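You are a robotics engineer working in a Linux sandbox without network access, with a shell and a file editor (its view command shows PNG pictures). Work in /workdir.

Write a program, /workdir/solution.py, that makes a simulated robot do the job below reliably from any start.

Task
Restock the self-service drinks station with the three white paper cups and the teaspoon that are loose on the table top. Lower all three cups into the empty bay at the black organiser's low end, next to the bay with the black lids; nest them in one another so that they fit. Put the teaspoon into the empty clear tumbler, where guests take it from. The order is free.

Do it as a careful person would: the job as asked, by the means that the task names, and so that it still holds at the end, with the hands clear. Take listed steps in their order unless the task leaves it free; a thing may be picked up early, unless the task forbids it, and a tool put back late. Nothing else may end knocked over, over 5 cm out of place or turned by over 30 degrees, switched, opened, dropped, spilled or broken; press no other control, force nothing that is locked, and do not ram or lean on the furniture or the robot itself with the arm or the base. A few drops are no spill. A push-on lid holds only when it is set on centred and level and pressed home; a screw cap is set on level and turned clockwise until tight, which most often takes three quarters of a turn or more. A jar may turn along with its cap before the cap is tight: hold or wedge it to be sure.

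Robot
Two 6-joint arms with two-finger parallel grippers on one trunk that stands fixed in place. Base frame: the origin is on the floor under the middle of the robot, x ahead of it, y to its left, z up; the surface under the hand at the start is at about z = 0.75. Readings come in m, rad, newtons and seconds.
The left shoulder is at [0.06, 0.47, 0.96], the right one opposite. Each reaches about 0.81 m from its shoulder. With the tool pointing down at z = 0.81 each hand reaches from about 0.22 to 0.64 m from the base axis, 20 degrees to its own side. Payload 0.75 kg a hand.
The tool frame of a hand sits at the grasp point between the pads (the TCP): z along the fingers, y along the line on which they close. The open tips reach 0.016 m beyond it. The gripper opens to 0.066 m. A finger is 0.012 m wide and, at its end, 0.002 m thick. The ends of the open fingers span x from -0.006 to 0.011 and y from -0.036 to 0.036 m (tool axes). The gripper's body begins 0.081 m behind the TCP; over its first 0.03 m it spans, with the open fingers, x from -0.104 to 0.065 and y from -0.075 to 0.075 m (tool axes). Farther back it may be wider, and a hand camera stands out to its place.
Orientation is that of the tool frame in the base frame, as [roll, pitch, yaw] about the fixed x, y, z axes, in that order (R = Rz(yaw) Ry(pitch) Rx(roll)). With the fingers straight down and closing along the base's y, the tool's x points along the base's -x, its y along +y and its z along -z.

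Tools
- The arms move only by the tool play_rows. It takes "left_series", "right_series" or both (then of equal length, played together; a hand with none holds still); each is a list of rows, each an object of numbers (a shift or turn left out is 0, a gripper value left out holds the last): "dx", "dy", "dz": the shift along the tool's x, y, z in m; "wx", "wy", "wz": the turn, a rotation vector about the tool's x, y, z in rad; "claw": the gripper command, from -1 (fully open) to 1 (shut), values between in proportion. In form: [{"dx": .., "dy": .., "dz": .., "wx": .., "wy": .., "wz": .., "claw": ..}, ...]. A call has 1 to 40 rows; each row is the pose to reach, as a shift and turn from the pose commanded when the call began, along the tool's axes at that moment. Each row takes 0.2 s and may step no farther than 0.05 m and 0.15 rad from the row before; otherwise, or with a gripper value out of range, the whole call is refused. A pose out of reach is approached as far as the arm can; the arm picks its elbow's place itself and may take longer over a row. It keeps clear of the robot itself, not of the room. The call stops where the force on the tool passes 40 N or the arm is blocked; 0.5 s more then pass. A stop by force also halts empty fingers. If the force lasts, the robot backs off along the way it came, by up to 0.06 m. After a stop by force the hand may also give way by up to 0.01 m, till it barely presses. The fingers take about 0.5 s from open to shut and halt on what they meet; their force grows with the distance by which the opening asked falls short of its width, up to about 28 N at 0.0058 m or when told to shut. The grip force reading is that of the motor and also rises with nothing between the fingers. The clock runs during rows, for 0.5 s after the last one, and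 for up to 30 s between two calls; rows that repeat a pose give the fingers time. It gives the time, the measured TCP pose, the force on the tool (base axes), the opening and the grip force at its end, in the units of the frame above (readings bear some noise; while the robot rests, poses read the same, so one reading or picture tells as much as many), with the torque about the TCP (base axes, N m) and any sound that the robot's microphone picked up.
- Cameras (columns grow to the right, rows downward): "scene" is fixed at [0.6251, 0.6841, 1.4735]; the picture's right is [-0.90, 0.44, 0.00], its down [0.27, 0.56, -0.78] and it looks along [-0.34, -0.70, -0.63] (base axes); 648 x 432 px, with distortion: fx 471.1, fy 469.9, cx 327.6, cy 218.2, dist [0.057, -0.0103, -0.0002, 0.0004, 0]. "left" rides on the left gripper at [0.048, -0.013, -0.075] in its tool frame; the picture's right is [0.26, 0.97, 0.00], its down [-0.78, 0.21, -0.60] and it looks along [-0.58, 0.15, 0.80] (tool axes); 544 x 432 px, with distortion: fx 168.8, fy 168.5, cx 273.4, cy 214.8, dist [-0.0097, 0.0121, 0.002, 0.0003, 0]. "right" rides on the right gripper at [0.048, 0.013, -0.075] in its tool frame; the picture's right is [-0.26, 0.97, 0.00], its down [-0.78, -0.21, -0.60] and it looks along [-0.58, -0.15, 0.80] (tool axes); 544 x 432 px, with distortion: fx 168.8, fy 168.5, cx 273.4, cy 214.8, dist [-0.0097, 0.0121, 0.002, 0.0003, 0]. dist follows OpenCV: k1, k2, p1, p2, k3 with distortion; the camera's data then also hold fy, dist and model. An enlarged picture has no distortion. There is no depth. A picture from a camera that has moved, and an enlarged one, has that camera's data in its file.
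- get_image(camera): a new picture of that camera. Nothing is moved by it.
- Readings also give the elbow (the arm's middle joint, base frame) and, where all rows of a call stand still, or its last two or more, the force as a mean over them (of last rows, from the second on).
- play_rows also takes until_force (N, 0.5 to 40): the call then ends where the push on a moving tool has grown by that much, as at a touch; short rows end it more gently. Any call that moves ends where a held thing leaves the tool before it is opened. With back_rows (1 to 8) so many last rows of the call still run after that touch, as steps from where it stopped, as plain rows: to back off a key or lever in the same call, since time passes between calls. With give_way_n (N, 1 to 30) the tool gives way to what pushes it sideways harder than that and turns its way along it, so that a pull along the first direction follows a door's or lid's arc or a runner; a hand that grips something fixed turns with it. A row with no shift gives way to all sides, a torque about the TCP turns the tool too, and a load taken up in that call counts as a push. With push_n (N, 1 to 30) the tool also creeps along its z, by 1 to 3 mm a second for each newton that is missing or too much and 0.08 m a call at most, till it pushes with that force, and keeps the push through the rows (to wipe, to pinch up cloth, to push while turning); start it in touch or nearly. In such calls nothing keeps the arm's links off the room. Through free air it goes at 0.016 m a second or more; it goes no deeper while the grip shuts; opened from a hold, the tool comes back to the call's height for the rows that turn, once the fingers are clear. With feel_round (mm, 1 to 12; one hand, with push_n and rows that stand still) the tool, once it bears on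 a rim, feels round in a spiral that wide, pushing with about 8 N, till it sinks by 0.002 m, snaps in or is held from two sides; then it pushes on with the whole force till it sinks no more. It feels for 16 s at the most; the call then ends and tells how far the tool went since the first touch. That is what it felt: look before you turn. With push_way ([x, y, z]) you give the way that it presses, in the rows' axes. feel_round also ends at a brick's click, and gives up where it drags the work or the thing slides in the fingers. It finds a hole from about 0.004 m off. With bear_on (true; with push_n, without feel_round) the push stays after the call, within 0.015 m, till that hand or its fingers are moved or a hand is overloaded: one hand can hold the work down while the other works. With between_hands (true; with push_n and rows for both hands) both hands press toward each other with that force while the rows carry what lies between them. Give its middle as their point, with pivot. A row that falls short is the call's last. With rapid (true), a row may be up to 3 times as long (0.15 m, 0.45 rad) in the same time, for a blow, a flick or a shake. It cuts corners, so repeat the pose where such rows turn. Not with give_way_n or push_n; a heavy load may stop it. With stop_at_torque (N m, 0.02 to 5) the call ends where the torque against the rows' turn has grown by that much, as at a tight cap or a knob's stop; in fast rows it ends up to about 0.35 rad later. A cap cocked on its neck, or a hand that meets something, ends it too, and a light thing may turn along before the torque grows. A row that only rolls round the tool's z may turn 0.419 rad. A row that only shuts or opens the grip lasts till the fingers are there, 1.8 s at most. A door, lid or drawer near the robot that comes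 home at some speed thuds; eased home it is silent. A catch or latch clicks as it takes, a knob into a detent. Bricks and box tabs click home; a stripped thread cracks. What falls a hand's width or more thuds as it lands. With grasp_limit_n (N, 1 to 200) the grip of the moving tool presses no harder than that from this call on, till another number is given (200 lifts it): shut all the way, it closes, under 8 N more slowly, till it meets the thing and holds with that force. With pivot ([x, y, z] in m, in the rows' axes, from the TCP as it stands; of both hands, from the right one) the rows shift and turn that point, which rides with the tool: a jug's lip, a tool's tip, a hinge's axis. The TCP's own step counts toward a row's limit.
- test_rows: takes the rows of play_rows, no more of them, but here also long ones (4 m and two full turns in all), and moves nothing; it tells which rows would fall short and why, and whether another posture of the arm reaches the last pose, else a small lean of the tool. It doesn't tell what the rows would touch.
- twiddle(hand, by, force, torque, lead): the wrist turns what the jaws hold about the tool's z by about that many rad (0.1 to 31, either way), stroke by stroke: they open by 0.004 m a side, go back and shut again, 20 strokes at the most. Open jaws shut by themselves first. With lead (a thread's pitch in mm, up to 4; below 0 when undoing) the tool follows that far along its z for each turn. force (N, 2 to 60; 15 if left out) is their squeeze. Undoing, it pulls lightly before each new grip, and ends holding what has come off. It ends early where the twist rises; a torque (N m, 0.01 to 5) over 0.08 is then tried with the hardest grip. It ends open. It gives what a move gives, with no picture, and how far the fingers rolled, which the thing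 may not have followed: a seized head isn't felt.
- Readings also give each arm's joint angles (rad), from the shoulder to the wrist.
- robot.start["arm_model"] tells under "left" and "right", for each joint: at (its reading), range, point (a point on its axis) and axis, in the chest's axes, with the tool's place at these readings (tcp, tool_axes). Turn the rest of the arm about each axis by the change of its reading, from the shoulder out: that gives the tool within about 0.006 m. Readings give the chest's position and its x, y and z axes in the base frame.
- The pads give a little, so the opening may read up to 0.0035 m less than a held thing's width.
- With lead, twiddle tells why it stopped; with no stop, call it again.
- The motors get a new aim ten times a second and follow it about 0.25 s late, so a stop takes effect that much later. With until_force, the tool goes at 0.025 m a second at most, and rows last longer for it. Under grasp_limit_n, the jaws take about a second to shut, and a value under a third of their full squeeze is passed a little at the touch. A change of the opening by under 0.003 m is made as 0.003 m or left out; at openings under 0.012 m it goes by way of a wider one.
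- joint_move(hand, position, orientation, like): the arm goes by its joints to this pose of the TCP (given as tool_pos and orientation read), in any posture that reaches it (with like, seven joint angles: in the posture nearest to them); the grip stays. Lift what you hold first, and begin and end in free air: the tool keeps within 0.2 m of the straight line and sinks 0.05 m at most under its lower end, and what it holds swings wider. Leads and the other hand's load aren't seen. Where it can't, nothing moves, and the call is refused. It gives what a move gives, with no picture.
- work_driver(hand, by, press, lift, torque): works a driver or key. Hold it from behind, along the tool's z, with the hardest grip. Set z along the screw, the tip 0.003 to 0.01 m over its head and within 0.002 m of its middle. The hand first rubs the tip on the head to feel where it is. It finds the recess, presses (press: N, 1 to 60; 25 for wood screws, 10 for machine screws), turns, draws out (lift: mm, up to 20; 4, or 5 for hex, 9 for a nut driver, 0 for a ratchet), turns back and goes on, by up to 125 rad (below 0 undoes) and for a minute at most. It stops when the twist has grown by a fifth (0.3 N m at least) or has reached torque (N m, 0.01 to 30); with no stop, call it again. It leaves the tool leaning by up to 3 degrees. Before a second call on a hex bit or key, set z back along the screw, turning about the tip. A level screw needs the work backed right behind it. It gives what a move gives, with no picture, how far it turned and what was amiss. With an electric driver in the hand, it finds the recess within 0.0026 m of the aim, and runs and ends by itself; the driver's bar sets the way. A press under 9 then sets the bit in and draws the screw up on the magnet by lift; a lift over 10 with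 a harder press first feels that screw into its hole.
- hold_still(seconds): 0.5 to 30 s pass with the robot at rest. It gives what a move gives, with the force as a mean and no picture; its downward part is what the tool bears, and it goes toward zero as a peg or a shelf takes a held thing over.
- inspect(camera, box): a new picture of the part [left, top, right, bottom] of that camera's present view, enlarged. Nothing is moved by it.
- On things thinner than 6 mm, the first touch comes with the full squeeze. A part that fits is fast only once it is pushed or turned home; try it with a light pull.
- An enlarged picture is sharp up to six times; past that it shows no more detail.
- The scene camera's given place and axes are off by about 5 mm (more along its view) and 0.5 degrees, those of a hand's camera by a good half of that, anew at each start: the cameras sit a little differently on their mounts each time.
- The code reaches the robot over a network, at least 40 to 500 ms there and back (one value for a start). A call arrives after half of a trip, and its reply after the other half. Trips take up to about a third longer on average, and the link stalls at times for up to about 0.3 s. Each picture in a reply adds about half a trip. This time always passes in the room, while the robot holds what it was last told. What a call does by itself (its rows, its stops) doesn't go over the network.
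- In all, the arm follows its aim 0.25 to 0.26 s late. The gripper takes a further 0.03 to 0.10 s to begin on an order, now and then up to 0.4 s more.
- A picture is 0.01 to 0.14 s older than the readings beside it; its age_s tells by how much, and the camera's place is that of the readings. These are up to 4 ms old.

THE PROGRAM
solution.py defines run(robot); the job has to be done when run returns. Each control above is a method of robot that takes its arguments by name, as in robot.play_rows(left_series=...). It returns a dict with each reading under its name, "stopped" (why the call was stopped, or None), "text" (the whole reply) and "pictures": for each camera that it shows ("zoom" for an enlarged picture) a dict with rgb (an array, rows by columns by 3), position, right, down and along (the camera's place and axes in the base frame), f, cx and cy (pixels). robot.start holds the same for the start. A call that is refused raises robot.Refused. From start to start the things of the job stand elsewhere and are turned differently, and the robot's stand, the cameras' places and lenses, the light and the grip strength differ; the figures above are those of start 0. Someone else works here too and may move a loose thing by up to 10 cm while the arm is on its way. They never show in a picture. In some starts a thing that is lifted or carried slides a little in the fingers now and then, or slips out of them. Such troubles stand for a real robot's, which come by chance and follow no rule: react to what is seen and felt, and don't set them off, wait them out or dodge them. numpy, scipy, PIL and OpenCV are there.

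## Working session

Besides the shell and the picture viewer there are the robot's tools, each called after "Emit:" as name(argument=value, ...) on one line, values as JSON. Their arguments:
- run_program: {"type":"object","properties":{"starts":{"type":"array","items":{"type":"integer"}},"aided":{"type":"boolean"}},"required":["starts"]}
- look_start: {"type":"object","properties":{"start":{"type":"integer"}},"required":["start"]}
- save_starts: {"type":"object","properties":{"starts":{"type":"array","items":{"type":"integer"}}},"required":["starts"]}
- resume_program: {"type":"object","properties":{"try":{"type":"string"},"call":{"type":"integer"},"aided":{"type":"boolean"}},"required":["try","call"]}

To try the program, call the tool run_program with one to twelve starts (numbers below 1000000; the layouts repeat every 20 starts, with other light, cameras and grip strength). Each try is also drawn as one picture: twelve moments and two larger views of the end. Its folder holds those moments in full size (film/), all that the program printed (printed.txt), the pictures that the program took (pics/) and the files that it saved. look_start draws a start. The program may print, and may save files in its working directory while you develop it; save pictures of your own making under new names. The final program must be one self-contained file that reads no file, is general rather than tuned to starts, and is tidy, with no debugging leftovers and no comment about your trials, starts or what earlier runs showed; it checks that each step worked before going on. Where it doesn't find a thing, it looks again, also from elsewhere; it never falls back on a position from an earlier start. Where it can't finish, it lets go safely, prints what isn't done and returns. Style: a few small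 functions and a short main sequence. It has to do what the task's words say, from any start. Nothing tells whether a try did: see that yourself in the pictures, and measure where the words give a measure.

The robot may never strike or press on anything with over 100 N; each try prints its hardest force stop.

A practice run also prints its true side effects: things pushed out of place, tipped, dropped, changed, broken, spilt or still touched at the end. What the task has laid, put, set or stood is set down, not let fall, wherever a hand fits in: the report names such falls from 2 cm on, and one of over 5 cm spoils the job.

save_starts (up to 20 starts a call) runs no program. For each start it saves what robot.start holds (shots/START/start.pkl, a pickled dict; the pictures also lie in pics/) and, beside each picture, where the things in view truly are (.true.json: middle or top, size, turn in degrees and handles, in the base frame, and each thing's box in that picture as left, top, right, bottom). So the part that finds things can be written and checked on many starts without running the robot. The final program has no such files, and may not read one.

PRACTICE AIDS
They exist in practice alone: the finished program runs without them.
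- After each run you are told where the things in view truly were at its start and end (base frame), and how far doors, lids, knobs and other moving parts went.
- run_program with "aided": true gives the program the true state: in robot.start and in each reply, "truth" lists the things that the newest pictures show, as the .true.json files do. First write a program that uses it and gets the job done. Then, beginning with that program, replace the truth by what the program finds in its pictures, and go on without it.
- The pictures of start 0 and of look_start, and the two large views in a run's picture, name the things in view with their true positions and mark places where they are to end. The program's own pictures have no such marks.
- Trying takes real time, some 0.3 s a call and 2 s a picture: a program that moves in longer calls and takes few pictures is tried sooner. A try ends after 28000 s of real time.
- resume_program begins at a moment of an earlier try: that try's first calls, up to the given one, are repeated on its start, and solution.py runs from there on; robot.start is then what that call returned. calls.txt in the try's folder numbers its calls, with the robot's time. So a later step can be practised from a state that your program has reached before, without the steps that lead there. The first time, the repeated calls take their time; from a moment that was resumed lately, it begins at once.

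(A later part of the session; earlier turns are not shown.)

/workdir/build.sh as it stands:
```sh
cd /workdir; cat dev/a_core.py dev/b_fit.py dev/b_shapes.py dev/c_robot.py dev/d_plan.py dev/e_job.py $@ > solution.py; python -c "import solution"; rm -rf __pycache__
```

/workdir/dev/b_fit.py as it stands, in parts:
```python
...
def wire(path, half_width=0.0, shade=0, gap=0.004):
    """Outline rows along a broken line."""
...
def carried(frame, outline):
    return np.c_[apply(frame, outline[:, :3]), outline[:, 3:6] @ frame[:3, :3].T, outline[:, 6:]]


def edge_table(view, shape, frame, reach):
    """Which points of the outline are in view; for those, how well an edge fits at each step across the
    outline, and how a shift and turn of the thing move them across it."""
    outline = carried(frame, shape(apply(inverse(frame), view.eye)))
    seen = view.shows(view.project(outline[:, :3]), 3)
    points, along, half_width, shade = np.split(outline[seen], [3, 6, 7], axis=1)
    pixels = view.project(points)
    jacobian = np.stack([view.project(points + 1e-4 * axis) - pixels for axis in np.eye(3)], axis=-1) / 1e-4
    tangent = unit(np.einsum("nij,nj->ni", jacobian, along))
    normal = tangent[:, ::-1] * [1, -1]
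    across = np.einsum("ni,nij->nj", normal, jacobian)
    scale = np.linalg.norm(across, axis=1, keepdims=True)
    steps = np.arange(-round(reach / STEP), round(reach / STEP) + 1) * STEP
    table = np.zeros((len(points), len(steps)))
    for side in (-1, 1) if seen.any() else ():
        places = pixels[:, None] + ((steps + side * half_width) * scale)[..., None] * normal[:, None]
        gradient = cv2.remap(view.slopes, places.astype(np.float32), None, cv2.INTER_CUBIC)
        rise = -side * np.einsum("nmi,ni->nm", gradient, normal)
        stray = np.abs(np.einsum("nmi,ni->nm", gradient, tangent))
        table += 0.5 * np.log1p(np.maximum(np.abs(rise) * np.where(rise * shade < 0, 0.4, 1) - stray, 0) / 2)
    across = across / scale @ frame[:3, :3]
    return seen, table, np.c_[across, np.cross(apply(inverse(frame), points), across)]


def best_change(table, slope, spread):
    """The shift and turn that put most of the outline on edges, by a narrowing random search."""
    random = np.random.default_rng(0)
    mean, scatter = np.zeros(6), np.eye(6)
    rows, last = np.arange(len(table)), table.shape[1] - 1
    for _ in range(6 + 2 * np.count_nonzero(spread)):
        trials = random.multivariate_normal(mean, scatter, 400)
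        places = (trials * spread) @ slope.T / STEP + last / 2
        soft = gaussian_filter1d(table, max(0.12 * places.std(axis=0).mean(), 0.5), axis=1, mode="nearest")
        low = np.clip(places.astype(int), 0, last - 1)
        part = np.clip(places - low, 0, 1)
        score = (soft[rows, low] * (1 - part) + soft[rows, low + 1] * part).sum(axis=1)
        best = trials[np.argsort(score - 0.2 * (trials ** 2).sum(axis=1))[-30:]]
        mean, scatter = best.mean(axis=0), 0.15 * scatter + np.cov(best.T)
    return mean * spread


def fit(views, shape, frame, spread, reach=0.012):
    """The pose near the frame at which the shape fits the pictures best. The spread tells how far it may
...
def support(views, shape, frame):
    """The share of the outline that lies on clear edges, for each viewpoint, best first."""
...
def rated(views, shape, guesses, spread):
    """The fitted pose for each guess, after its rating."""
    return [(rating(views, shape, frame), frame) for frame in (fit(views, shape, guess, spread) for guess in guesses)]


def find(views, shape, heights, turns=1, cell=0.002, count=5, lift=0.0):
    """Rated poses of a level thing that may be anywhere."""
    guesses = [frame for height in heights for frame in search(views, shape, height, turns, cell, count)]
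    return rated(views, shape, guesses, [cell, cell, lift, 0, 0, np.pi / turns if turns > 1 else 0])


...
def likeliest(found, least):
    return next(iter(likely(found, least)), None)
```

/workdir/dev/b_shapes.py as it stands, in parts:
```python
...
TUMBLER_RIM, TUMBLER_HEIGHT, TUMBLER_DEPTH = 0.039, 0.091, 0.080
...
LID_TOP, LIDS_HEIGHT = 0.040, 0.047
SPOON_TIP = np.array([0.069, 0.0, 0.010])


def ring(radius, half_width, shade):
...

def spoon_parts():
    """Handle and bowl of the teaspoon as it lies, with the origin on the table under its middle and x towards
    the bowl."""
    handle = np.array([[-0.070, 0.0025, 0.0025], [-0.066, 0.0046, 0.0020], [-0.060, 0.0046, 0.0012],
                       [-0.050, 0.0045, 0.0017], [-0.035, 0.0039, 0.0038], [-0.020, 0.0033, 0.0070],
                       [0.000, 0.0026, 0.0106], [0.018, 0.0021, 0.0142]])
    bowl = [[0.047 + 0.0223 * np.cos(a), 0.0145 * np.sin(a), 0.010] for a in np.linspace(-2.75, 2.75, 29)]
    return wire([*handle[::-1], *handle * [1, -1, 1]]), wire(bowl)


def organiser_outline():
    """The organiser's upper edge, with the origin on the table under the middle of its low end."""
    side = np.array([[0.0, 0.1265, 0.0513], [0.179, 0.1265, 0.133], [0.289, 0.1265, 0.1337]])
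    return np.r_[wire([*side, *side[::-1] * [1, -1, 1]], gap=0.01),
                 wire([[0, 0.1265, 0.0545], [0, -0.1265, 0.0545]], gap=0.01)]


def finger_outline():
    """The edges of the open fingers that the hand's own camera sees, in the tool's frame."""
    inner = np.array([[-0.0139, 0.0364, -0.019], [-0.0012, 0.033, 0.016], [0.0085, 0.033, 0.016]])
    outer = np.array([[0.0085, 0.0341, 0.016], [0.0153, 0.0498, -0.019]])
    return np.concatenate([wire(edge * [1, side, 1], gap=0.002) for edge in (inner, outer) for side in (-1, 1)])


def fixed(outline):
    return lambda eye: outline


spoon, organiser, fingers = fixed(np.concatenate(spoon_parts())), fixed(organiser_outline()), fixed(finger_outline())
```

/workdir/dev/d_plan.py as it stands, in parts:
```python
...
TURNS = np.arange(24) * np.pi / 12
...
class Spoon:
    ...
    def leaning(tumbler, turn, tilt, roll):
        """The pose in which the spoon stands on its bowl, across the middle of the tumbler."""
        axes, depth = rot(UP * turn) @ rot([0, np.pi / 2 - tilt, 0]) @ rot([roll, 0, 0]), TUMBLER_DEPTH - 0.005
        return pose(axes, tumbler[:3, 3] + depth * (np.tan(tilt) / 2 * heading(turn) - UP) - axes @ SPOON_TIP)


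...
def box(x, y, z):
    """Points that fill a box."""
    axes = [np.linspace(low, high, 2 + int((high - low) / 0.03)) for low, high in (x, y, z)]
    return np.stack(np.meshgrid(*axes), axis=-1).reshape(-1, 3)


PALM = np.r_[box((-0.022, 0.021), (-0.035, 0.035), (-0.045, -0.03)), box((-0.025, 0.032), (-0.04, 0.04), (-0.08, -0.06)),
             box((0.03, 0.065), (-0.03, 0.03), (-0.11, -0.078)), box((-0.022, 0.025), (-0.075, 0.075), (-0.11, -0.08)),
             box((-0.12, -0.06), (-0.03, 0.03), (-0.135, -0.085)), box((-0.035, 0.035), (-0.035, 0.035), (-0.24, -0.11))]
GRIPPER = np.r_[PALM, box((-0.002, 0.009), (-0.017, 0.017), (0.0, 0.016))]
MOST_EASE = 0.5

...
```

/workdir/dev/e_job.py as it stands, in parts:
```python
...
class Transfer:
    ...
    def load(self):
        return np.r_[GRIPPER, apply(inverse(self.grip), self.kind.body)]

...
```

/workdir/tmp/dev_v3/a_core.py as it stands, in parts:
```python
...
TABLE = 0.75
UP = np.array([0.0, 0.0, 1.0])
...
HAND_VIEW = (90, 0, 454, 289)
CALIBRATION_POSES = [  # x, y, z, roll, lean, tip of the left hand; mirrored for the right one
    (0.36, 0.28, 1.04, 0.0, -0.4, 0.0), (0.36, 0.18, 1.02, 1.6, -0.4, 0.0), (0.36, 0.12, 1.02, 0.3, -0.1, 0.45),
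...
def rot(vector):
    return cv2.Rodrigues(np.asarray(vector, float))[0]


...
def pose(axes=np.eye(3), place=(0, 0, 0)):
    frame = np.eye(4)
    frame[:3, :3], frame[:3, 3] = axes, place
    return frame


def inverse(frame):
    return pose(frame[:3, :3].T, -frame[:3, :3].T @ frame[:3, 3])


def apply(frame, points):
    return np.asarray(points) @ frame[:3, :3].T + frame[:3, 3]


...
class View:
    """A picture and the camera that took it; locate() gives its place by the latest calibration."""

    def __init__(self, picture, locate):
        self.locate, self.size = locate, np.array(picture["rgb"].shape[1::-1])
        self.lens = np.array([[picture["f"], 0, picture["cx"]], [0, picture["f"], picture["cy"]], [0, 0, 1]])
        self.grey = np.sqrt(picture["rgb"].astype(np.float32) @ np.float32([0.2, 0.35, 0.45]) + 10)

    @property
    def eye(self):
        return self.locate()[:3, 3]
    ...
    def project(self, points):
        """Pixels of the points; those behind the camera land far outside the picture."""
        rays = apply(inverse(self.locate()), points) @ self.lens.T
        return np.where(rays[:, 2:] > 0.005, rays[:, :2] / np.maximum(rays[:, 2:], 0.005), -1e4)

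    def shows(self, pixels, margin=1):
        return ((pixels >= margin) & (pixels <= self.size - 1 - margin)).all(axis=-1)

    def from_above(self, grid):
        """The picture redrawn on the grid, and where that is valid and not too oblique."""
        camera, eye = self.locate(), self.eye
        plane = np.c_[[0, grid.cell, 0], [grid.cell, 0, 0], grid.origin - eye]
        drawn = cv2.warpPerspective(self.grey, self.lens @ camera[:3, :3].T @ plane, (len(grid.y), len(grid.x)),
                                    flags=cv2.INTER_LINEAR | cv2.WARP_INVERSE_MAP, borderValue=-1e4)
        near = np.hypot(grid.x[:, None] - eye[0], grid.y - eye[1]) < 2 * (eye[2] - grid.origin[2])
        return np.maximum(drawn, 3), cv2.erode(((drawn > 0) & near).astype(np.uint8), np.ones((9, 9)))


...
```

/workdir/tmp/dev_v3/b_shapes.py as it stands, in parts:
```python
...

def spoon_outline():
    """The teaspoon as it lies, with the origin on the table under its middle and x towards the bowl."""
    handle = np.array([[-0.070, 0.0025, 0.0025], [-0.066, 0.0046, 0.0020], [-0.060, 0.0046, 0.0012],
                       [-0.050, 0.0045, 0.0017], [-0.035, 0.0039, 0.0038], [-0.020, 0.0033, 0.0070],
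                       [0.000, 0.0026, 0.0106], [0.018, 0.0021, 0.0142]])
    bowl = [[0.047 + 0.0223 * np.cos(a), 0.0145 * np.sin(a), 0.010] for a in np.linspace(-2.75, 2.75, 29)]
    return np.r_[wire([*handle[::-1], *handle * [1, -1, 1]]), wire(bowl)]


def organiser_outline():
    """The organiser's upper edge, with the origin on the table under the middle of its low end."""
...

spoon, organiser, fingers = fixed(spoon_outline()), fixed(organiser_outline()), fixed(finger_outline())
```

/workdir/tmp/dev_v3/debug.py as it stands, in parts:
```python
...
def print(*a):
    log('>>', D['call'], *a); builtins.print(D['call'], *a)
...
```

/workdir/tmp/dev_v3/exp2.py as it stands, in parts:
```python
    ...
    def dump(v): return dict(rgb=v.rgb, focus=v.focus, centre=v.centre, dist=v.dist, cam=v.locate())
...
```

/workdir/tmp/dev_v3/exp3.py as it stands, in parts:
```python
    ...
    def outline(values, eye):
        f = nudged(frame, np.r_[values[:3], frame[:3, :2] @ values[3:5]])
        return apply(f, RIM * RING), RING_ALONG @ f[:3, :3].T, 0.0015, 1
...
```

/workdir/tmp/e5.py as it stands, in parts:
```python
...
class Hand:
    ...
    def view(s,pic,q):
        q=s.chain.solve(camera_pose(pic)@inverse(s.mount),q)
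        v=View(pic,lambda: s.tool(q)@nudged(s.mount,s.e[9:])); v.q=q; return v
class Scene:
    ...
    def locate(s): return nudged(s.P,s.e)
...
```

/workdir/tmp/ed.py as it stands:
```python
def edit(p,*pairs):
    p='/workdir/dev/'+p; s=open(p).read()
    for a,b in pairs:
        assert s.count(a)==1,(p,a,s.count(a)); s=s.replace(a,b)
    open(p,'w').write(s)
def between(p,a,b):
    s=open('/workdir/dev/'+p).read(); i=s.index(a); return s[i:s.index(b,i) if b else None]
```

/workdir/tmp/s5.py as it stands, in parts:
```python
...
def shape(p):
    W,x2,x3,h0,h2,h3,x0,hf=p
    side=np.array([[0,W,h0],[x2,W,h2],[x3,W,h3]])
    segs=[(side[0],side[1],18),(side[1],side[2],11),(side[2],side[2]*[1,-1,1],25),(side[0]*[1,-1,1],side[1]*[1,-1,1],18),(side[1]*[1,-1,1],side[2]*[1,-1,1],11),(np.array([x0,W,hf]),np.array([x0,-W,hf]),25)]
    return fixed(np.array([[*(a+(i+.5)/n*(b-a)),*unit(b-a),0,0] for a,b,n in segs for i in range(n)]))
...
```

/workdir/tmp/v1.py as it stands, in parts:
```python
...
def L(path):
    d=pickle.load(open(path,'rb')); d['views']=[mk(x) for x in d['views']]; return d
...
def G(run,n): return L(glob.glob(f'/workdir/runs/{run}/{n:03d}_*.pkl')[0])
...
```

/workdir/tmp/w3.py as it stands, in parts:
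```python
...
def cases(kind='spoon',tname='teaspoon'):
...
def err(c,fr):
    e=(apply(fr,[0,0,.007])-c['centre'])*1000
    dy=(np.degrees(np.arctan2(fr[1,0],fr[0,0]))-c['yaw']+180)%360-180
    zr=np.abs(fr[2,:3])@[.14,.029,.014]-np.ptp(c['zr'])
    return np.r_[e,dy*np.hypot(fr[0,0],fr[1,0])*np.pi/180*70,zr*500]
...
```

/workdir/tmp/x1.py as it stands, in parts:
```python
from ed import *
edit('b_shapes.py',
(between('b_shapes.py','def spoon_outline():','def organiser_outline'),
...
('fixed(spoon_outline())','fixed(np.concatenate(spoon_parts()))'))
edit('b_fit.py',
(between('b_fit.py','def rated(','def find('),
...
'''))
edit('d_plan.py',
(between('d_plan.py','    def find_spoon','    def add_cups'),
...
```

View /workdir/tmp/a.png

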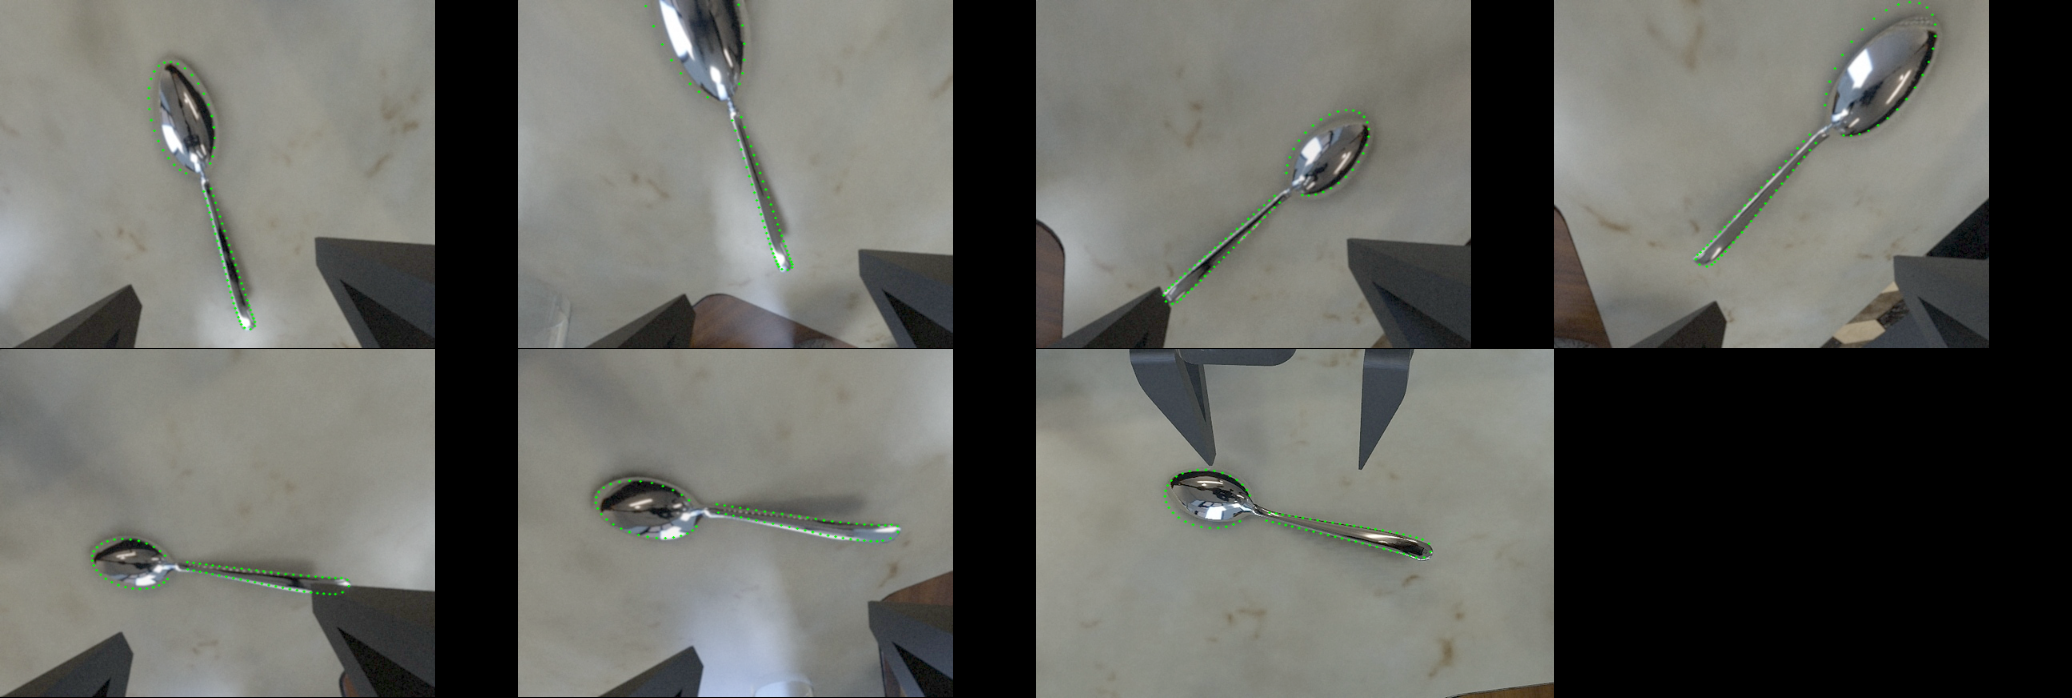

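```bash
cd /workdir/tmp && cat > x2.py <<'E'
from ed import *
edit('b_fit.py',
('''    seen = view.shows(view.project(outline[:, :3]), 3)
''','''    seen = view.shows(view.project(outline[:, :3]), 3) & ~view.hides(outline[:, :3])
'''),
('''        trials = random.multivariate_normal(mean, scatter, 400)
''','''        trials = np.clip(random.multivariate_normal(mean, scatter, 400), -3, 3)
'''),
('''        score = (soft[rows, low] * (1 - part) + soft[rows, low + 1] * part).sum(axis=1)
''','''        score = ((soft[rows, low] * (1 - part) + soft[rows, low + 1] * part) * (places > 0) * (places < last)).sum(axis=1)
'''))
edit('a_core.py',
('''    """A picture and the camera that took it; locate() gives its place by the latest calibration."""
''','''    """A picture and the camera that took it; locate() gives its place by the latest calibration, and tool is
    the pose of a gripper that is in the way."""
'''),
('''        self.locate, self.size = locate, np.array(picture["rgb"].shape[1::-1])
''','''        self.locate, self.tool, self.size = locate, None, np.array(picture["rgb"].shape[1::-1])
'''),
('''    def from_above(self, grid):''','''    def hides(self, points):
        """Which of the points lie behind the gripper."""
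        if self.tool is None:
            return np.zeros(len(points), bool)
        eye, points = apply(inverse(self.tool), self.eye), apply(inverse(self.tool), points)
        crossings = (GRIPPER_BOXES[:, None] - eye[:, None]) / (points - eye)[..., None]
        enter, leave = crossings.min(axis=3).max(axis=2), crossings.max(axis=3).min(axis=2)
        return ((0 < enter) & (enter < np.minimum(leave, 1))).any(axis=0)

    def from_above(self, grid):'''),
('''CALIBRATION_POSES = [''','''GRIPPER_BOXES = np.array([  # spans along the tool's x, y and z, from the fingertips back, the fingers nearly shut
    [(-0.002, 0.009), (-0.012, 0.012), (0.0, 0.016)], [(-0.014, 0.015), (-0.024, 0.024), (-0.03, -0.008)],
    [(-0.022, 0.021), (-0.035, 0.035), (-0.055, -0.03)], [(-0.025, 0.032), (-0.04, 0.04), (-0.08, -0.06)],
    [(0.03, 0.065), (-0.03, 0.03), (-0.11, -0.078)], [(-0.022, 0.025), (-0.075, 0.075), (-0.11, -0.08)],
    [(-0.12, -0.06), (-0.03, 0.03), (-0.135, -0.085)], [(-0.035, 0.035), (-0.035, 0.035), (-0.24, -0.11)]])
CALIBRATION_POSES = ['''))
E
python x2.py && cat > w4.py <<'E'
from w3 import *
C=cases(); O=spoon(UP)
P=[fixed(O[O[:,0]<-.025]),fixed(O[(O[:,0]>=-.025)&(O[:,0]<.02)]),fixed(O[O[:,0]>=.02])]
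res=[]
for i,c in enumerate(C):
    if i%2!=int(sys.argv[1]): continue
    d=G(c['run'],c['n']); V=d['views']; r=dict(c); r['guess']=err(c,d['frame']); r['old']=err(c,d['new'])
    for mask in (0,1):
        for v in V: v.tool=d['tool'] if mask else None
        if not c['held']:
            for nm,sp in (('a',[.004,.004,0,0,0,.06]),('b',[.002,.002,0,0,0,.03]),('r',[.003,.003,0,.1,0,.04])):
                f=fit(V,spoon,d['frame'],sp); r[nm+str(mask)]=err(c,f); r['s'+nm+str(mask)]=np.array([support(V,p,f)[:2]@[1,.5] for p in [spoon]+P])
        else:
            for nm,sp in (('a',[0.003, 0.002, 0.002, 0.08, 0.08, 0.04]),('b',[.002,.001,.0015,.03,.05,.015])):
                t=d['tool']; gs=[t@pose(rot([0,sw,0]))@inverse(t)@d['frame'] for sw in (0,-.17,.17,-.34,.34)]
                fs=[fit(V,spoon,g,sp) for g in gs]; sc=[support(V,spoon,f)[:2]@[1,.5]-.25*abs(sw) for f,sw in zip(fs,(0,.17,.17,.34,.34))]
                f=fs[np.argmax(sc)]; r[nm+str(mask)]=err(c,f); r['s'+nm+str(mask)]=np.array([max(sc)])
    res.append(r)
pickle.dump(res,open(f'w4_{sys.argv[1]}.pkl','wb'))
E
cat > w5.py <<'E'
import pickle,numpy as np
np.set_printoptions(suppress=True,precision=2,linewidth=200)
R=sum([pickle.load(open(f'w4_{i}.pkl','rb')) for i in (0,1)],[])
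for held in (0,1):
    S=[r for r in R if r['held']==held and r['seen']]; print('held' if held else 'hover',len(S))
    for k in [k for k,v in S[0].items() if isinstance(v,np.ndarray) and v.shape==(5,)]:
        E=np.array([r[k] for r in S]); n=np.linalg.norm(E[:,:4] if not held else E,axis=1)
        print(' ',k,'rms',np.sqrt((E**2).mean(0)).round(1),'median',np.median(n).round(1),'worst',np.sort(n)[-5:].round(0), *([] if 's'+k not in S[0] else ['scores',np.sort([r['s'+k][0] for r in S])[:4], '' if held else np.sort([np.sqrt((r['s'+k][1:3].mean())*r['s'+k][3]) for r in S])[:4]]))
for r in R:
    if not r['seen']: print('absent',r['run'],r['n'],r['sa1'],r['sb1'],r['sr1'])
E
(python w4.py 0 & python w4.py 1; wait); python w5.py
```

```text
hover 70
  guess rms [1.  0.9 0.  1.7 2.6] median 0.9 worst [5. 5. 5. 6. 6.]
  old rms [2.4 2.5 0.  2.1 2.6] median 1.8 worst [ 5.  5.  6.  7. 25.]
  a0 rms [1.9 1.7 0.  2.1 2.6] median 1.8 worst [ 5.  6.  6.  7. 15.] scores [0.71 0.83 0.84 0.84] [0.61 0.71 0.72 0.82]
  b0 rms [1.4 1.1 0.  2.1 2.6] median 1.7 worst [5. 5. 6. 6. 7.] scores [0.71 0.84 0.84 0.86] [0.73 0.73 0.82 0.83]
  r0 rms [1.4 1.2 0.1 1.5 1.4] median 1.5 worst [5. 5. 6. 7. 8.] scores [0.66 0.85 0.86 0.92] [0.67 0.67 0.69 0.87]
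  a1 rms [2.5 1.6 0.  2.4 2.6] median 1.7 worst [ 7.  8.  8.  9. 17.] scores [0.42 0.44 0.47 0.49] [0.   0.43 0.5  0.5 ]
  b1 rms [1.9 1.4 0.  2.3 2.6] median 1.7 worst [ 6.  6.  7.  9. 11.] scores [0.38 0.49 0.51 0.51] [0.   0.38 0.52 0.59]
  r1 rms [2.2 1.1 0.2 2.1 1.5] median 1.5 worst [ 6.  7.  7.  7. 13.] scores [0.35 0.47 0.53 0.56] [0.   0.35 0.54 0.59]
held 72
  guess rms [4.6 2.9 2.8 3.1 3.8] median 3.0 worst [15. 15. 15. 23. 37.]
  old rms [4.9 3.3 3.7 2.9 5.7] median 3.1 worst [15. 24. 25. 36. 41.]
  a0 rms [4.4 3.3 3.4 3.2 5.7] median 2.8 worst [22. 23. 23. 31. 41.] scores [0.54 0.58 0.59 0.6 ] 
  b0 rms [4.6 2.7 3.2 3.  5. ] median 2.9 worst [17. 23. 23. 27. 35.] scores [0.55 0.56 0.58 0.58] 
  a1 rms [4.  2.7 2.6 2.9 3.8] median 2.9 worst [14. 14. 17. 24. 36.] scores [0.12 0.27 0.27 0.34] 
  b1 rms [4.2 2.7 2.7 2.7 3.6] median 2.9 worst [11. 15. 17. 24. 33.] scores [0.12 0.23 0.27 0.28] 
absent 009_start16 30 [0. 0. 0. 0.] [0. 0. 0. 0.] [0. 0. 0. 0.]
absent 011_start0 3 [0.05 0.   0.09 0.07] [0.05 0.   0.09 0.05] [0.04 0.   0.09 0.04]
absent 009_start17 24 [0.01 0.   0.   0.04] [0.01 0.   0.05 0.  ] [0.01 0.   0.   0.04]
absent 011_start5 7 [0.15 0.   0.39 0.11] [0.09 0.04 0.27 0.  ] [0.16 0.   0.41 0.18]
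```

```bash
cd /workdir/tmp && python - <<'E'
import pickle,numpy as np
np.set_printoptions(suppress=True,precision=0,linewidth=200)
R=sum([pickle.load(open(f'w4_{i}.pkl','rb')) for i in (0,1)],[])
for r in sorted(R,key=lambda r:(r['run'],r['n'])):
    if r['held'] and max(np.linalg.norm(r[k]) for k in ('old','b0','b1'))>7: print(r['run'],r['n'],r['tilt'],'guess',r['guess'],'old',r['old'],'b0',r['b0'],'%.2f'%r['sb0'][0],'b1',r['b1'],'%.2f'%r['sb1'][0])
E
```

```text
009_start16 34 18 guess [ 2.  5.  1. -3. -4.] old [ 5.  8.  6. -6.  3.] b0 [ 3.  6.  4. -4. -3.] 0.58 b1 [ 3.  3. -5. -3.  8.] 0.23
009_start16 36 75 guess [-3.  0. 12. -8. -1.] old [ 2.  0.  4. -5. -0.] b0 [ 4. -0.  9. -6.  0.] 0.79 b1 [ 3. -0.  7. -7.  0.] 0.59
009_start17 28 16 guess [ 6.  1. -1. -3. -3.] old [ 8.  1. -7. -0.  2.] b0 [10.  2. -5. -2. -2.] 0.69 b1 [ 8.  0. -3.  1.  2.] 0.27
009_start17 30 57 guess [ 9. -0.  5. -1.  1.] old [ 1. -0.  1.  1.  0.] b0 [ 1. -1.  0.  1. -0.] 1.04 b1 [ 6. -2.  3.  1.  2.] 0.54
011_start0 13 19 guess [ 0. -1. -0. -4. -4.] old [ 2. -3. -2. -6. -1.] b0 [-0.  1.  1. -4. -5.] 0.97 b1 [-2. -2. -2. -3. -4.] 0.66
011_start16 4 5 guess [15. 18. -2.  0. -0.] old [20. 24. -3.  1. 27.] b0 [16. 18. -8. -2.  7.] 0.55 b1 [15. 19. -2.  0.  2.] 0.12
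011_start16 5 8 guess [31.  5. -4.  2. 19.] old [ 33.   4. -14.  -1.   5.] b0 [ 32.   5. -10.  -0.   7.] 0.58 b1 [29.  6. -7.  5. 13.] 0.28
011_start16 8 2 guess [ 0.  0. -1. -0.  1.] old [ 5. -1. -6. -3.  4.] b0 [ 1. -1. -3. -2.  2.] 0.68 b1 [ 1. -2. -4. -3.  4.] 0.49
011_start16 16 5 guess [-0.  0. -1. -1. -0.] old [ 3.  1. -6.  0. 13.] b0 [ 1. -1. -5.  3. 13.] 0.88 b1 [ 1.  0. -0.  0. -1.] 0.43
011_start16 20 14 guess [-2. -0. -2. -3. -1.] old [-1.  3. -0. -7. 12.] b0 [-1.  1. -2.  1.  0.] 0.78 b1 [-1.  1. -2.  1. -0.] 0.54
011_start16 21 8 guess [ 2.  2.  0. -9.  0.] old [ 2.  1. -6. -7. 22.] b0 [ 2.  1. -5. -7. 22.] 0.86 b1 [ 2. -1.  1. -5.  5.] 0.30
011_start16 24 0 guess [-3. -3. 12.  0.  2.] old [ 3.  5. 16. -3. 17.] b0 [ 1. -1. 14. -2. 18.] 0.75 b1 [-1. -2. 11.  1.  3.] 0.54
011_start16 25 22 guess [ 3. -8.  4. -8.  9.] old [ 3. -2.  0. -8. -7.] b0 [  1.  -6.   1.   2. -15.] 0.58 b1 [-1. -5. -0. -5. -8.] 0.42
011_start16 28 20 guess [ 0.  1.  0. -3. -5.] old [-1. -0. -3. -7.  0.] b0 [-1.  0. -1. -7. -1.] 0.79 b1 [ 1.  1. -1. -3. -3.] 0.55
011_start16 29 32 guess [-1. -1. -3. -9. -9.] old [-1. -3. -5. -6. -6.] b0 [ -1.  -3.  -4.  -9. -12.] 0.77 b1 [ -1.  -4.  -5. -10. -13.] 0.64
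011_start16 37 9 guess [ 1. -1. -3. -1. -1.] old [-0. -3. -4. -4. -4.] b0 [ 1. -0. -1.  0.  1.] 0.99 b1 [ 1. -0. -0.  0.  2.] 0.86
011_start17 8 7 guess [ 1.  0. -1. -1. -1.] old [-1. -0. -8.  1. -7.] b0 [-1. -0. -6.  0. -7.] 0.81 b1 [-2. -0. -6.  0. -7.] 0.38
011_start17 11 13 guess [-0.  1.  0.  2. -3.] old [ 0. -0. -8. -1.  8.] b0 [-0. -0. -1.  1.  1.] 0.94 b1 [-1.  1. -1. -1.  2.] 0.68
011_start17 15 88 guess [ 2.  3.  1. 12. -9.] old [ 4. -2.  1.  6. -1.] b0 [ 0. -1. -2. 14. -7.] 0.56 b1 [ 0. -2. -3. 12. -8.] 0.36
011_start17 16 74 guess [ 3. -2.  3.  8. -4.] old [ 4. -3.  5.  7. -9.] b0 [ 4. -3.  5.  8. -8.] 0.58 b1 [ 4. -3.  2.  4. -8.] 0.33
```

```bash
cd /workdir/tmp && cat > x3.py <<'E'
from ed import *
edit('b_shapes.py',
(between('b_shapes.py','def spoon_parts():','def organiser_outline'),
'''def spoon_outline():
    """The teaspoon as it lies, with the origin on the table under its middle and x towards the bowl."""
    handle = np.array([[-0.070, 0.0025, 0.0025], [-0.066, 0.0046, 0.0020], [-0.060, 0.0046, 0.0012],
                       [-0.050, 0.0045, 0.0017], [-0.035, 0.0039, 0.0038], [-0.020, 0.0033, 0.0070],
                       [0.000, 0.0026, 0.0106], [0.018, 0.0021, 0.0142]])
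    bowl = [[0.047 + 0.0223 * np.cos(a), 0.0145 * np.sin(a), 0.010] for a in np.linspace(-2.75, 2.75, 29)]
    return np.r_[wire([*handle[::-1], *handle * [1, -1, 1]]), wire(bowl)]


'''),
('''spoon, organiser, fingers = fixed(np.concatenate(spoon_parts())), fixed(organiser_outline()), fixed(finger_outline())
''','''spoon, organiser, fingers = fixed(spoon_outline()), fixed(organiser_outline()), fixed(finger_outline())
turned_spoon = fixed(carried(SPOON_FACE_DOWN, spoon_outline()))
'''),
('''SPOON_TIP = np.array([0.069, 0.0, 0.010])
''','''SPOON_TIP = np.array([0.069, 0.0, 0.010])
SPOON_FACE_DOWN = pose(rot([0, 0.07, 0]) @ rot([np.pi, 0, 0]), [0, 0, 0.016])
'''))
edit('d_plan.py',
(between('d_plan.py','PALM = np.r_','MOST_EASE ='),
'''GRIPPER, PALM = (np.concatenate([box(*spans) for spans in GRIPPER_BOXES[first:]]) for first in (0, 2))
'''))
E
python x3.py && cat > w6.py <<'E'
from v1 import *
import re
jobs=[]
for run in sorted(glob.glob('/workdir/runs/009_start*')+glob.glob('/workdir/runs/011_start*')):
    S=sorted(glob.glob(run+'/*_survey.pkl')); jobs+=S[3:] if '009_' in run else S[1:]
out={}
for p in jobs[int(sys.argv[1])::2]:
    V=L(p)['views']; T=likeliest(find(V,tumbler_rim,[TABLE+TUMBLER_HEIGHT],lift=.001),.55); R=[]
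    for nm,sh in (('up',spoon),('down',turned_spoon)):
        O=sh(UP); P=[fixed(O[m]) for m in (O[:,0]<-.025,(O[:,0]>=-.025)&(O[:,0]<.02),O[:,0]>=.02)]
        f=find(V,sh,[TABLE],turns=90,count=10)
        g=rated(V,sh,[Spoon.leaning(T,t,.63,0) for t in TURNS],[0.003, 0.003, 0.002, 0.1, 0.04, 0.12])
        R+=[(nm,fr,sc,np.array([support(V,q,fr)[:4] for q in P])) for sc,fr in f+g]
    out[p]=R; pickle.dump(out,open(f'w6_{sys.argv[1]}.pkl','wb'))
E
cat > w7.py <<'E'
import pickle,numpy as np
np.set_printoptions(suppress=True,precision=2,linewidth=200)
O={}
for i in (0,1): O.update(pickle.load(open(f'w6_{i}.pkl','rb')))
for p,R in sorted(O.items()):
    s=p[14:-11]
    for where in (0,1):
      for nm in ('up','down'):
        Q=sorted([(np.prod(r[3][:,:3].mean(1))**(1/3),r) for r in R if (r[1][2,3]>.78)==where and r[0]==nm],key=lambda e:-e[0])
        q,r=Q[0]; s+=f' | {"T" if where else "t"}{nm} {q:.2f}({r[2]:.2f})'+('' if where else f'{r[1][:2,3]}')
        if not where:
            o=[q2 for q2,r2 in Q if np.linalg.norm(r2[1][:2,3]-r[1][:2,3])>.05]; s+=f' next {o[0]:.2f}'
    print(s)
E
(python w6.py 0 & python w6.py 1; wait); python w7.py
```

```text
Still running in the background as job /tmp/bash_jobs.1000/59039810e67e (pid 5607).
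```

```bash
cd /workdir/tmp && python w7.py; ps aux | grep w6 | head -3
```

```text
009_start1/022 | tup 0.83(0.83)[ 0.27 -0.05] next 0.51 | tdown 0.55(0.51)[ 0.27 -0.05] next 0.40 | Tup 0.31(0.28) | Tdown 0.37(0.37)
009_start1/026 | tup 0.48(0.48)[0.34 0.48] next 0.33 | tdown 0.42(0.44)[0.32 0.48] next 0.35 | Tup 0.29(0.29) | Tdown 0.37(0.37)
009_start1/027 | tup 0.41(0.40)[0.44 0.29] next 0.39 | tdown 0.42(0.37)[0.41 0.45] next 0.41 | Tup 0.60(0.48) | Tdown 0.54(0.41)
009_start1/028 | tup 0.50(0.49)[0.34 0.48] next 0.42 | tdown 0.49(0.49)[0.32 0.48] next 0.42 | Tup 0.67(0.48) | Tdown 0.62(0.53)
009_start10/022 | tup 0.85(0.84)[ 0.36 -0.15] next 0.48 | tdown 0.44(0.42)[0.64 0.24] next 0.43 | Tup 0.42(0.35) | Tdown 0.35(0.39)
009_start10/029 | tup 0.47(0.46)[0.65 0.24] next 0.43 | tdown 0.43(0.43)[0.61 0.23] next 0.40 | Tup 0.77(0.74) | Tdown 0.53(0.48)
009_start12/022 | tup 0.84(0.80)[0.24 0.06] next 0.50 | tdown 0.62(0.60)[0.23 0.06] next 0.47 | Tup 0.36(0.34) | Tdown 0.33(0.34)
009_start12/029 | tup 0.49(0.46)[0.44 0.45] next 0.47 | tdown 0.50(0.48)[0.43 0.45] next 0.50 | Tup 0.88(0.86) | Tdown 0.74(0.70)
009_start13/022 | tup 0.84(0.82)[ 0.31 -0.1 ] next 0.42 | tdown 0.67(0.62)[ 0.31 -0.11] next 0.36 | Tup 0.27(0.25) | Tdown 0.39(0.36)
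009_start13/029 | tup 0.39(0.37)[0.39 0.45] next 0.38 | tdown 0.39(0.39)[0.34 0.45] next 0.36 | Tup 0.76(0.74) | Tdown 0.55(0.53)
009_start14/022 | tup 0.88(0.85)[0.22 0.03] next 0.41 | tdown 0.49(0.44)[0.23 0.03] next 0.45 | Tup 0.41(0.39) | Tdown 0.32(0.33)
009_start15/017 | tup 0.87(0.87)[0.45 0.02] next 0.39 | tdown 0.54(0.45)[0.45 0.02] next 0.41 | Tup 0.39(0.37) | Tdown 0.36(0.36)
009_start15/024 | tup 0.88(0.86)[0.45 0.02] next 0.46 | tdown 0.54(0.43)[0.44 0.02] next 0.42 | Tup 0.39(0.38) | Tdown 0.38(0.39)
009_start15/028 | tup 0.81(0.80)[0.44 0.03] next 0.40 | tdown 0.53(0.44)[0.48 0.05] next 0.42 | Tup 0.38(0.35) | Tdown 0.38(0.39)
009_start15/034 | tup 0.66(0.66)[0.3  0.06] next 0.38 | tdown 0.58(0.57)[0.29 0.07] next 0.40 | Tup 0.39(0.37) | Tdown 0.37(0.38)
009_start15/041 | tup 0.37(0.31)[0.48 0.02] next 0.36 | tdown 0.39(0.41)[0.5  0.48] next 0.39 | Tup 0.90(0.84) | Tdown 0.67(0.58)
009_start16/021 | tup 0.66(0.63)[ 0.34 -0.11] next 0.59 | tdown 0.57(0.58)[0.34 0.4 ] next 0.54 | Tup 0.38(0.38) | Tdown 0.34(0.29)
009_start16/028 | tup 0.73(0.68)[ 0.34 -0.11] next 0.56 | tdown 0.57(0.60)[0.34 0.4 ] next 0.57 | Tup 0.39(0.38) | Tdown 0.35(0.33)
009_start16/031 | tup 0.73(0.74)[ 0.28 -0.11] next 0.57 | tdown 0.65(0.65)[ 0.28 -0.11] next 0.52 | Tup 0.41(0.39) | Tdown 0.36(0.30)
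009_start16/038 | tup 0.58(0.56)[0.39 0.4 ] next 0.55 | tdown 0.59(0.60)[0.34 0.4 ] next 0.45 | Tup 0.78(0.76) | Tdown 0.59(0.59)
009_start17/022 | tup 0.87(0.84)[ 0.32 -0.03] next 0.44 | tdown 0.64(0.61)[ 0.32 -0.03] next 0.42 | Tup 0.27(0.24) | Tdown 0.40(0.37)
009_start17/025 | tup 0.72(0.71)[ 0.32 -0.11] next 0.41 | tdown 0.58(0.55)[ 0.32 -0.11] next 0.43 | Tup 0.28(0.23) | Tdown 0.40(0.42)
009_start17/032 | tup 0.41(0.40)[0.44 0.28] next 0.39 | tdown 0.37(0.34)[0.39 0.45] next 0.36 | Tup 0.79(0.78) | Tdown 0.53(0.55)
009_start2/022 | tup 0.78(0.66)[ 0.23 -0.01] next 0.46 | tdown 0.40(0.35)[0.5  0.48] next 0.40 | Tup 0.46(0.46) | Tdown 0.39(0.37)
009_start5/022 | tup 0.75(0.73)[ 0.36 -0.04] next 0.50 | tdown 0.63(0.59)[ 0.36 -0.04] next 0.53 | Tup 0.37(0.36) | Tdown 0.33(0.33)
009_start5/029 | tup 0.48(0.42)[0.45 0.45] next 0.46 | tdown 0.53(0.52)[0.35 0.43] next 0.52 | Tup 0.80(0.80) | Tdown 0.52(0.56)
009_start7/022 | tup 0.76(0.71)[0.3  0.14] next 0.49 | tdown 0.56(0.52)[0.3  0.14] next 0.43 | Tup 0.57(0.57) | Tdown 0.48(0.38)
009_start7/029 | tup 0.47(0.47)[0.39 0.44] next 0.44 | tdown 0.51(0.53)[0.34 0.45] next 0.46 | Tup 0.92(0.87) | Tdown 0.58(0.52)
009_start8/022 | tup 0.75(0.70)[0.25 0.02] next 0.38 | tdown 0.47(0.42)[0.25 0.02] next 0.40 | Tup 0.53(0.55) | Tdown 0.37(0.28)
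009_start8/028 | tup 0.74(0.69)[0.3  0.06] next 0.41 | tdown 0.59(0.56)[0.3  0.06] next 0.40 | Tup 0.49(0.56) | Tdown 0.36(0.31)
009_start8/035 | tup 0.39(0.35)[0.42 0.44] next 0.38 | tdown 0.35(0.38)[0.34 0.44] next 0.35 | Tup 0.69(0.65) | Tdown 0.64(0.52)
009_start8/036 | tup 0.41(0.37)[0.52 0.28] next 0.40 | tdown 0.45(0.39)[0.39 0.44] next 0.41 | Tup 0.83(0.72) | Tdown 0.74(0.62)
011_start17/017 | tup 0.51(0.47)[ 0.32 -0.04] next 0.41 | tdown 0.68(0.64)[ 0.32 -0.04] next 0.41 | Tup 0.19(0.16) | Tdown 0.47(0.45)
agent     6117  0.0  0.0   4320  2648 ?        S    18:09   0:00 grep w6
```

```bash
cd /workdir/tmp && sleep 420; cat > w8.py <<'E'
import pickle,numpy as np
np.set_printoptions(suppress=True,precision=2,linewidth=200)
O={}
for i in (0,1): O.update(pickle.load(open(f'w6_{i}.pkl','rb')))
F=dict(plain=lambda r:r[2],geo3=lambda r:np.prod(r[3][:,:3].mean(1))**(1/3),geo2=lambda r:np.sqrt(r[3][:2,:3].mean()*r[3][2,:3].mean()),min3=lambda r:r[3][:,:3].mean(1).min(),
 min2=lambda r:min(r[3][:2,:3].mean(),r[3][2,:3].mean()),mix=lambda r:(r[2]+r[3][:,:3].mean(1).min())/2,mixb=lambda r:np.sqrt(r[2]*r[3][2,:3].mean()),mix4=lambda r:(r[2]+r[3].mean(1).min())/2)
IN={'009_start10/029','009_start12/029','009_start13/029','009_start15/041','009_start16/038','009_start17/032','009_start5/029','009_start7/029','009_start8/035','009_start8/036'}
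GONE={'009_start1/026','009_start1/027','009_start1/028'}
for k,f in F.items():
    tt,tg,Tt,Tg,wrong=[],[],[],[],[]
    for p,R in sorted(O.items()):
        s=p[14:-11]; tab=[r for r in R if r[1][2,3]<.78]; tum=[r for r in R if r[1][2,3]>.78]
        (Tt if s in IN else Tg).append(max(map(f,tum)))
        if s in IN|GONE: tg.append(max(map(f,tab))); continue
        nm='down' if s[:3]=='011' else 'up'
        b=max([r for r in tab if r[0]==nm and r[1][1,3]<.2],key=F['geo2']); near=lambda r:np.linalg.norm(r[1][:2,3]-b[1][:2,3])<.05
        tt.append(f(b)); tg.append(max(f(r) for r in tab if not near(r))); wrong.append(f(b)-max([f(r) for r in tab if near(r) and r[0]!=nm]+[0]))
    print(k,'table true',np.sort(tt)[:5],'ghost',np.sort(tg)[-4:],'| tumbler true',np.sort(Tt)[:4],'ghost',np.sort(Tg)[-4:],'| side margin',np.sort(wrong)[:3])
E
python w8.py; python w7.py | grep 011_; ps aux | grep w6 | wc -l
```

```text
plain table true [0.63 0.64 0.66 0.66 0.67] ghost [0.58 0.59 0.6  0.6 ] | tumbler true [0.65 0.72 0.74 0.74] ghost [0.56 0.57 0.57 0.58] | side margin [0.08 0.1  0.11]
geo3 table true [0.66 0.66 0.68 0.72 0.73] ghost [0.57 0.57 0.59 0.59] | tumbler true [0.69 0.76 0.77 0.78] ghost [0.6  0.62 0.63 0.67] | side margin [0.08 0.09 0.12]
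geo2 table true [0.6  0.63 0.66 0.67 0.67] ghost [0.49 0.5  0.52 0.53] | tumbler true [0.69 0.72 0.74 0.75] ghost [0.56 0.57 0.58 0.64] | side margin [0.02 0.05 0.1 ]
min3 table true [0.43 0.49 0.52 0.52 0.54] ghost [0.38 0.38 0.43 0.43] | tumbler true [0.58 0.62 0.64 0.69] ghost [0.46 0.46 0.54 0.56] | side margin [-0.05 -0.03 -0.01]
min2 table true [0.43 0.49 0.52 0.52 0.54] ghost [0.39 0.42 0.43 0.44] | tumbler true [0.62 0.63 0.64 0.69] ghost [0.46 0.54 0.54 0.56] | side margin [-0.11 -0.05 -0.04]
mix table true [0.53 0.58 0.59 0.62 0.62] ghost [0.46 0.46 0.47 0.48] | tumbler true [0.61 0.67 0.7  0.71] ghost [0.48 0.48 0.52 0.55] | side margin [0.03 0.04 0.06]
mixb table true [0.52 0.58 0.59 0.61 0.61] ghost [0.49 0.49 0.49 0.5 ] | tumbler true [0.64 0.66 0.7  0.71] ghost [0.48 0.48 0.52 0.55] | side margin [-0.03  0.01  0.05]
mix4 table true [0.52 0.58 0.58 0.58 0.58] ghost [0.43 0.44 0.45 0.46] | tumbler true [0.58 0.64 0.67 0.68] ghost [0.45 0.45 0.47 0.5 ] | side margin [0.03 0.03 0.07]
011_start17/017 | tup 0.51(0.47)[ 0.32 -0.04] next 0.41 | tdown 0.68(0.64)[ 0.32 -0.04] next 0.41 | Tup 0.19(0.16) | Tdown 0.47(0.45)
011_start17/018 | tup 0.53(0.50)[ 0.32 -0.04] next 0.43 | tdown 0.74(0.68)[ 0.32 -0.04] next 0.44 | Tup 0.50(0.41) | Tdown 0.51(0.45)
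011_start17/019 | tup 0.59(0.58)[ 0.32 -0.04] next 0.47 | tdown 0.75(0.71)[ 0.32 -0.04] next 0.43 | Tup 0.63(0.52) | Tdown 0.50(0.44)
011_start5/012 | tup 0.55(0.51)[ 0.32 -0.02] next 0.50 | tdown 0.73(0.67)[ 0.32 -0.02] next 0.46 | Tup 0.34(0.34) | Tdown 0.34(0.30)
011_start5/013 | tup 0.61(0.60)[ 0.32 -0.02] next 0.55 | tdown 0.78(0.71)[ 0.32 -0.02] next 0.44 | Tup 0.62(0.57) | Tdown 0.57(0.43)
1
```

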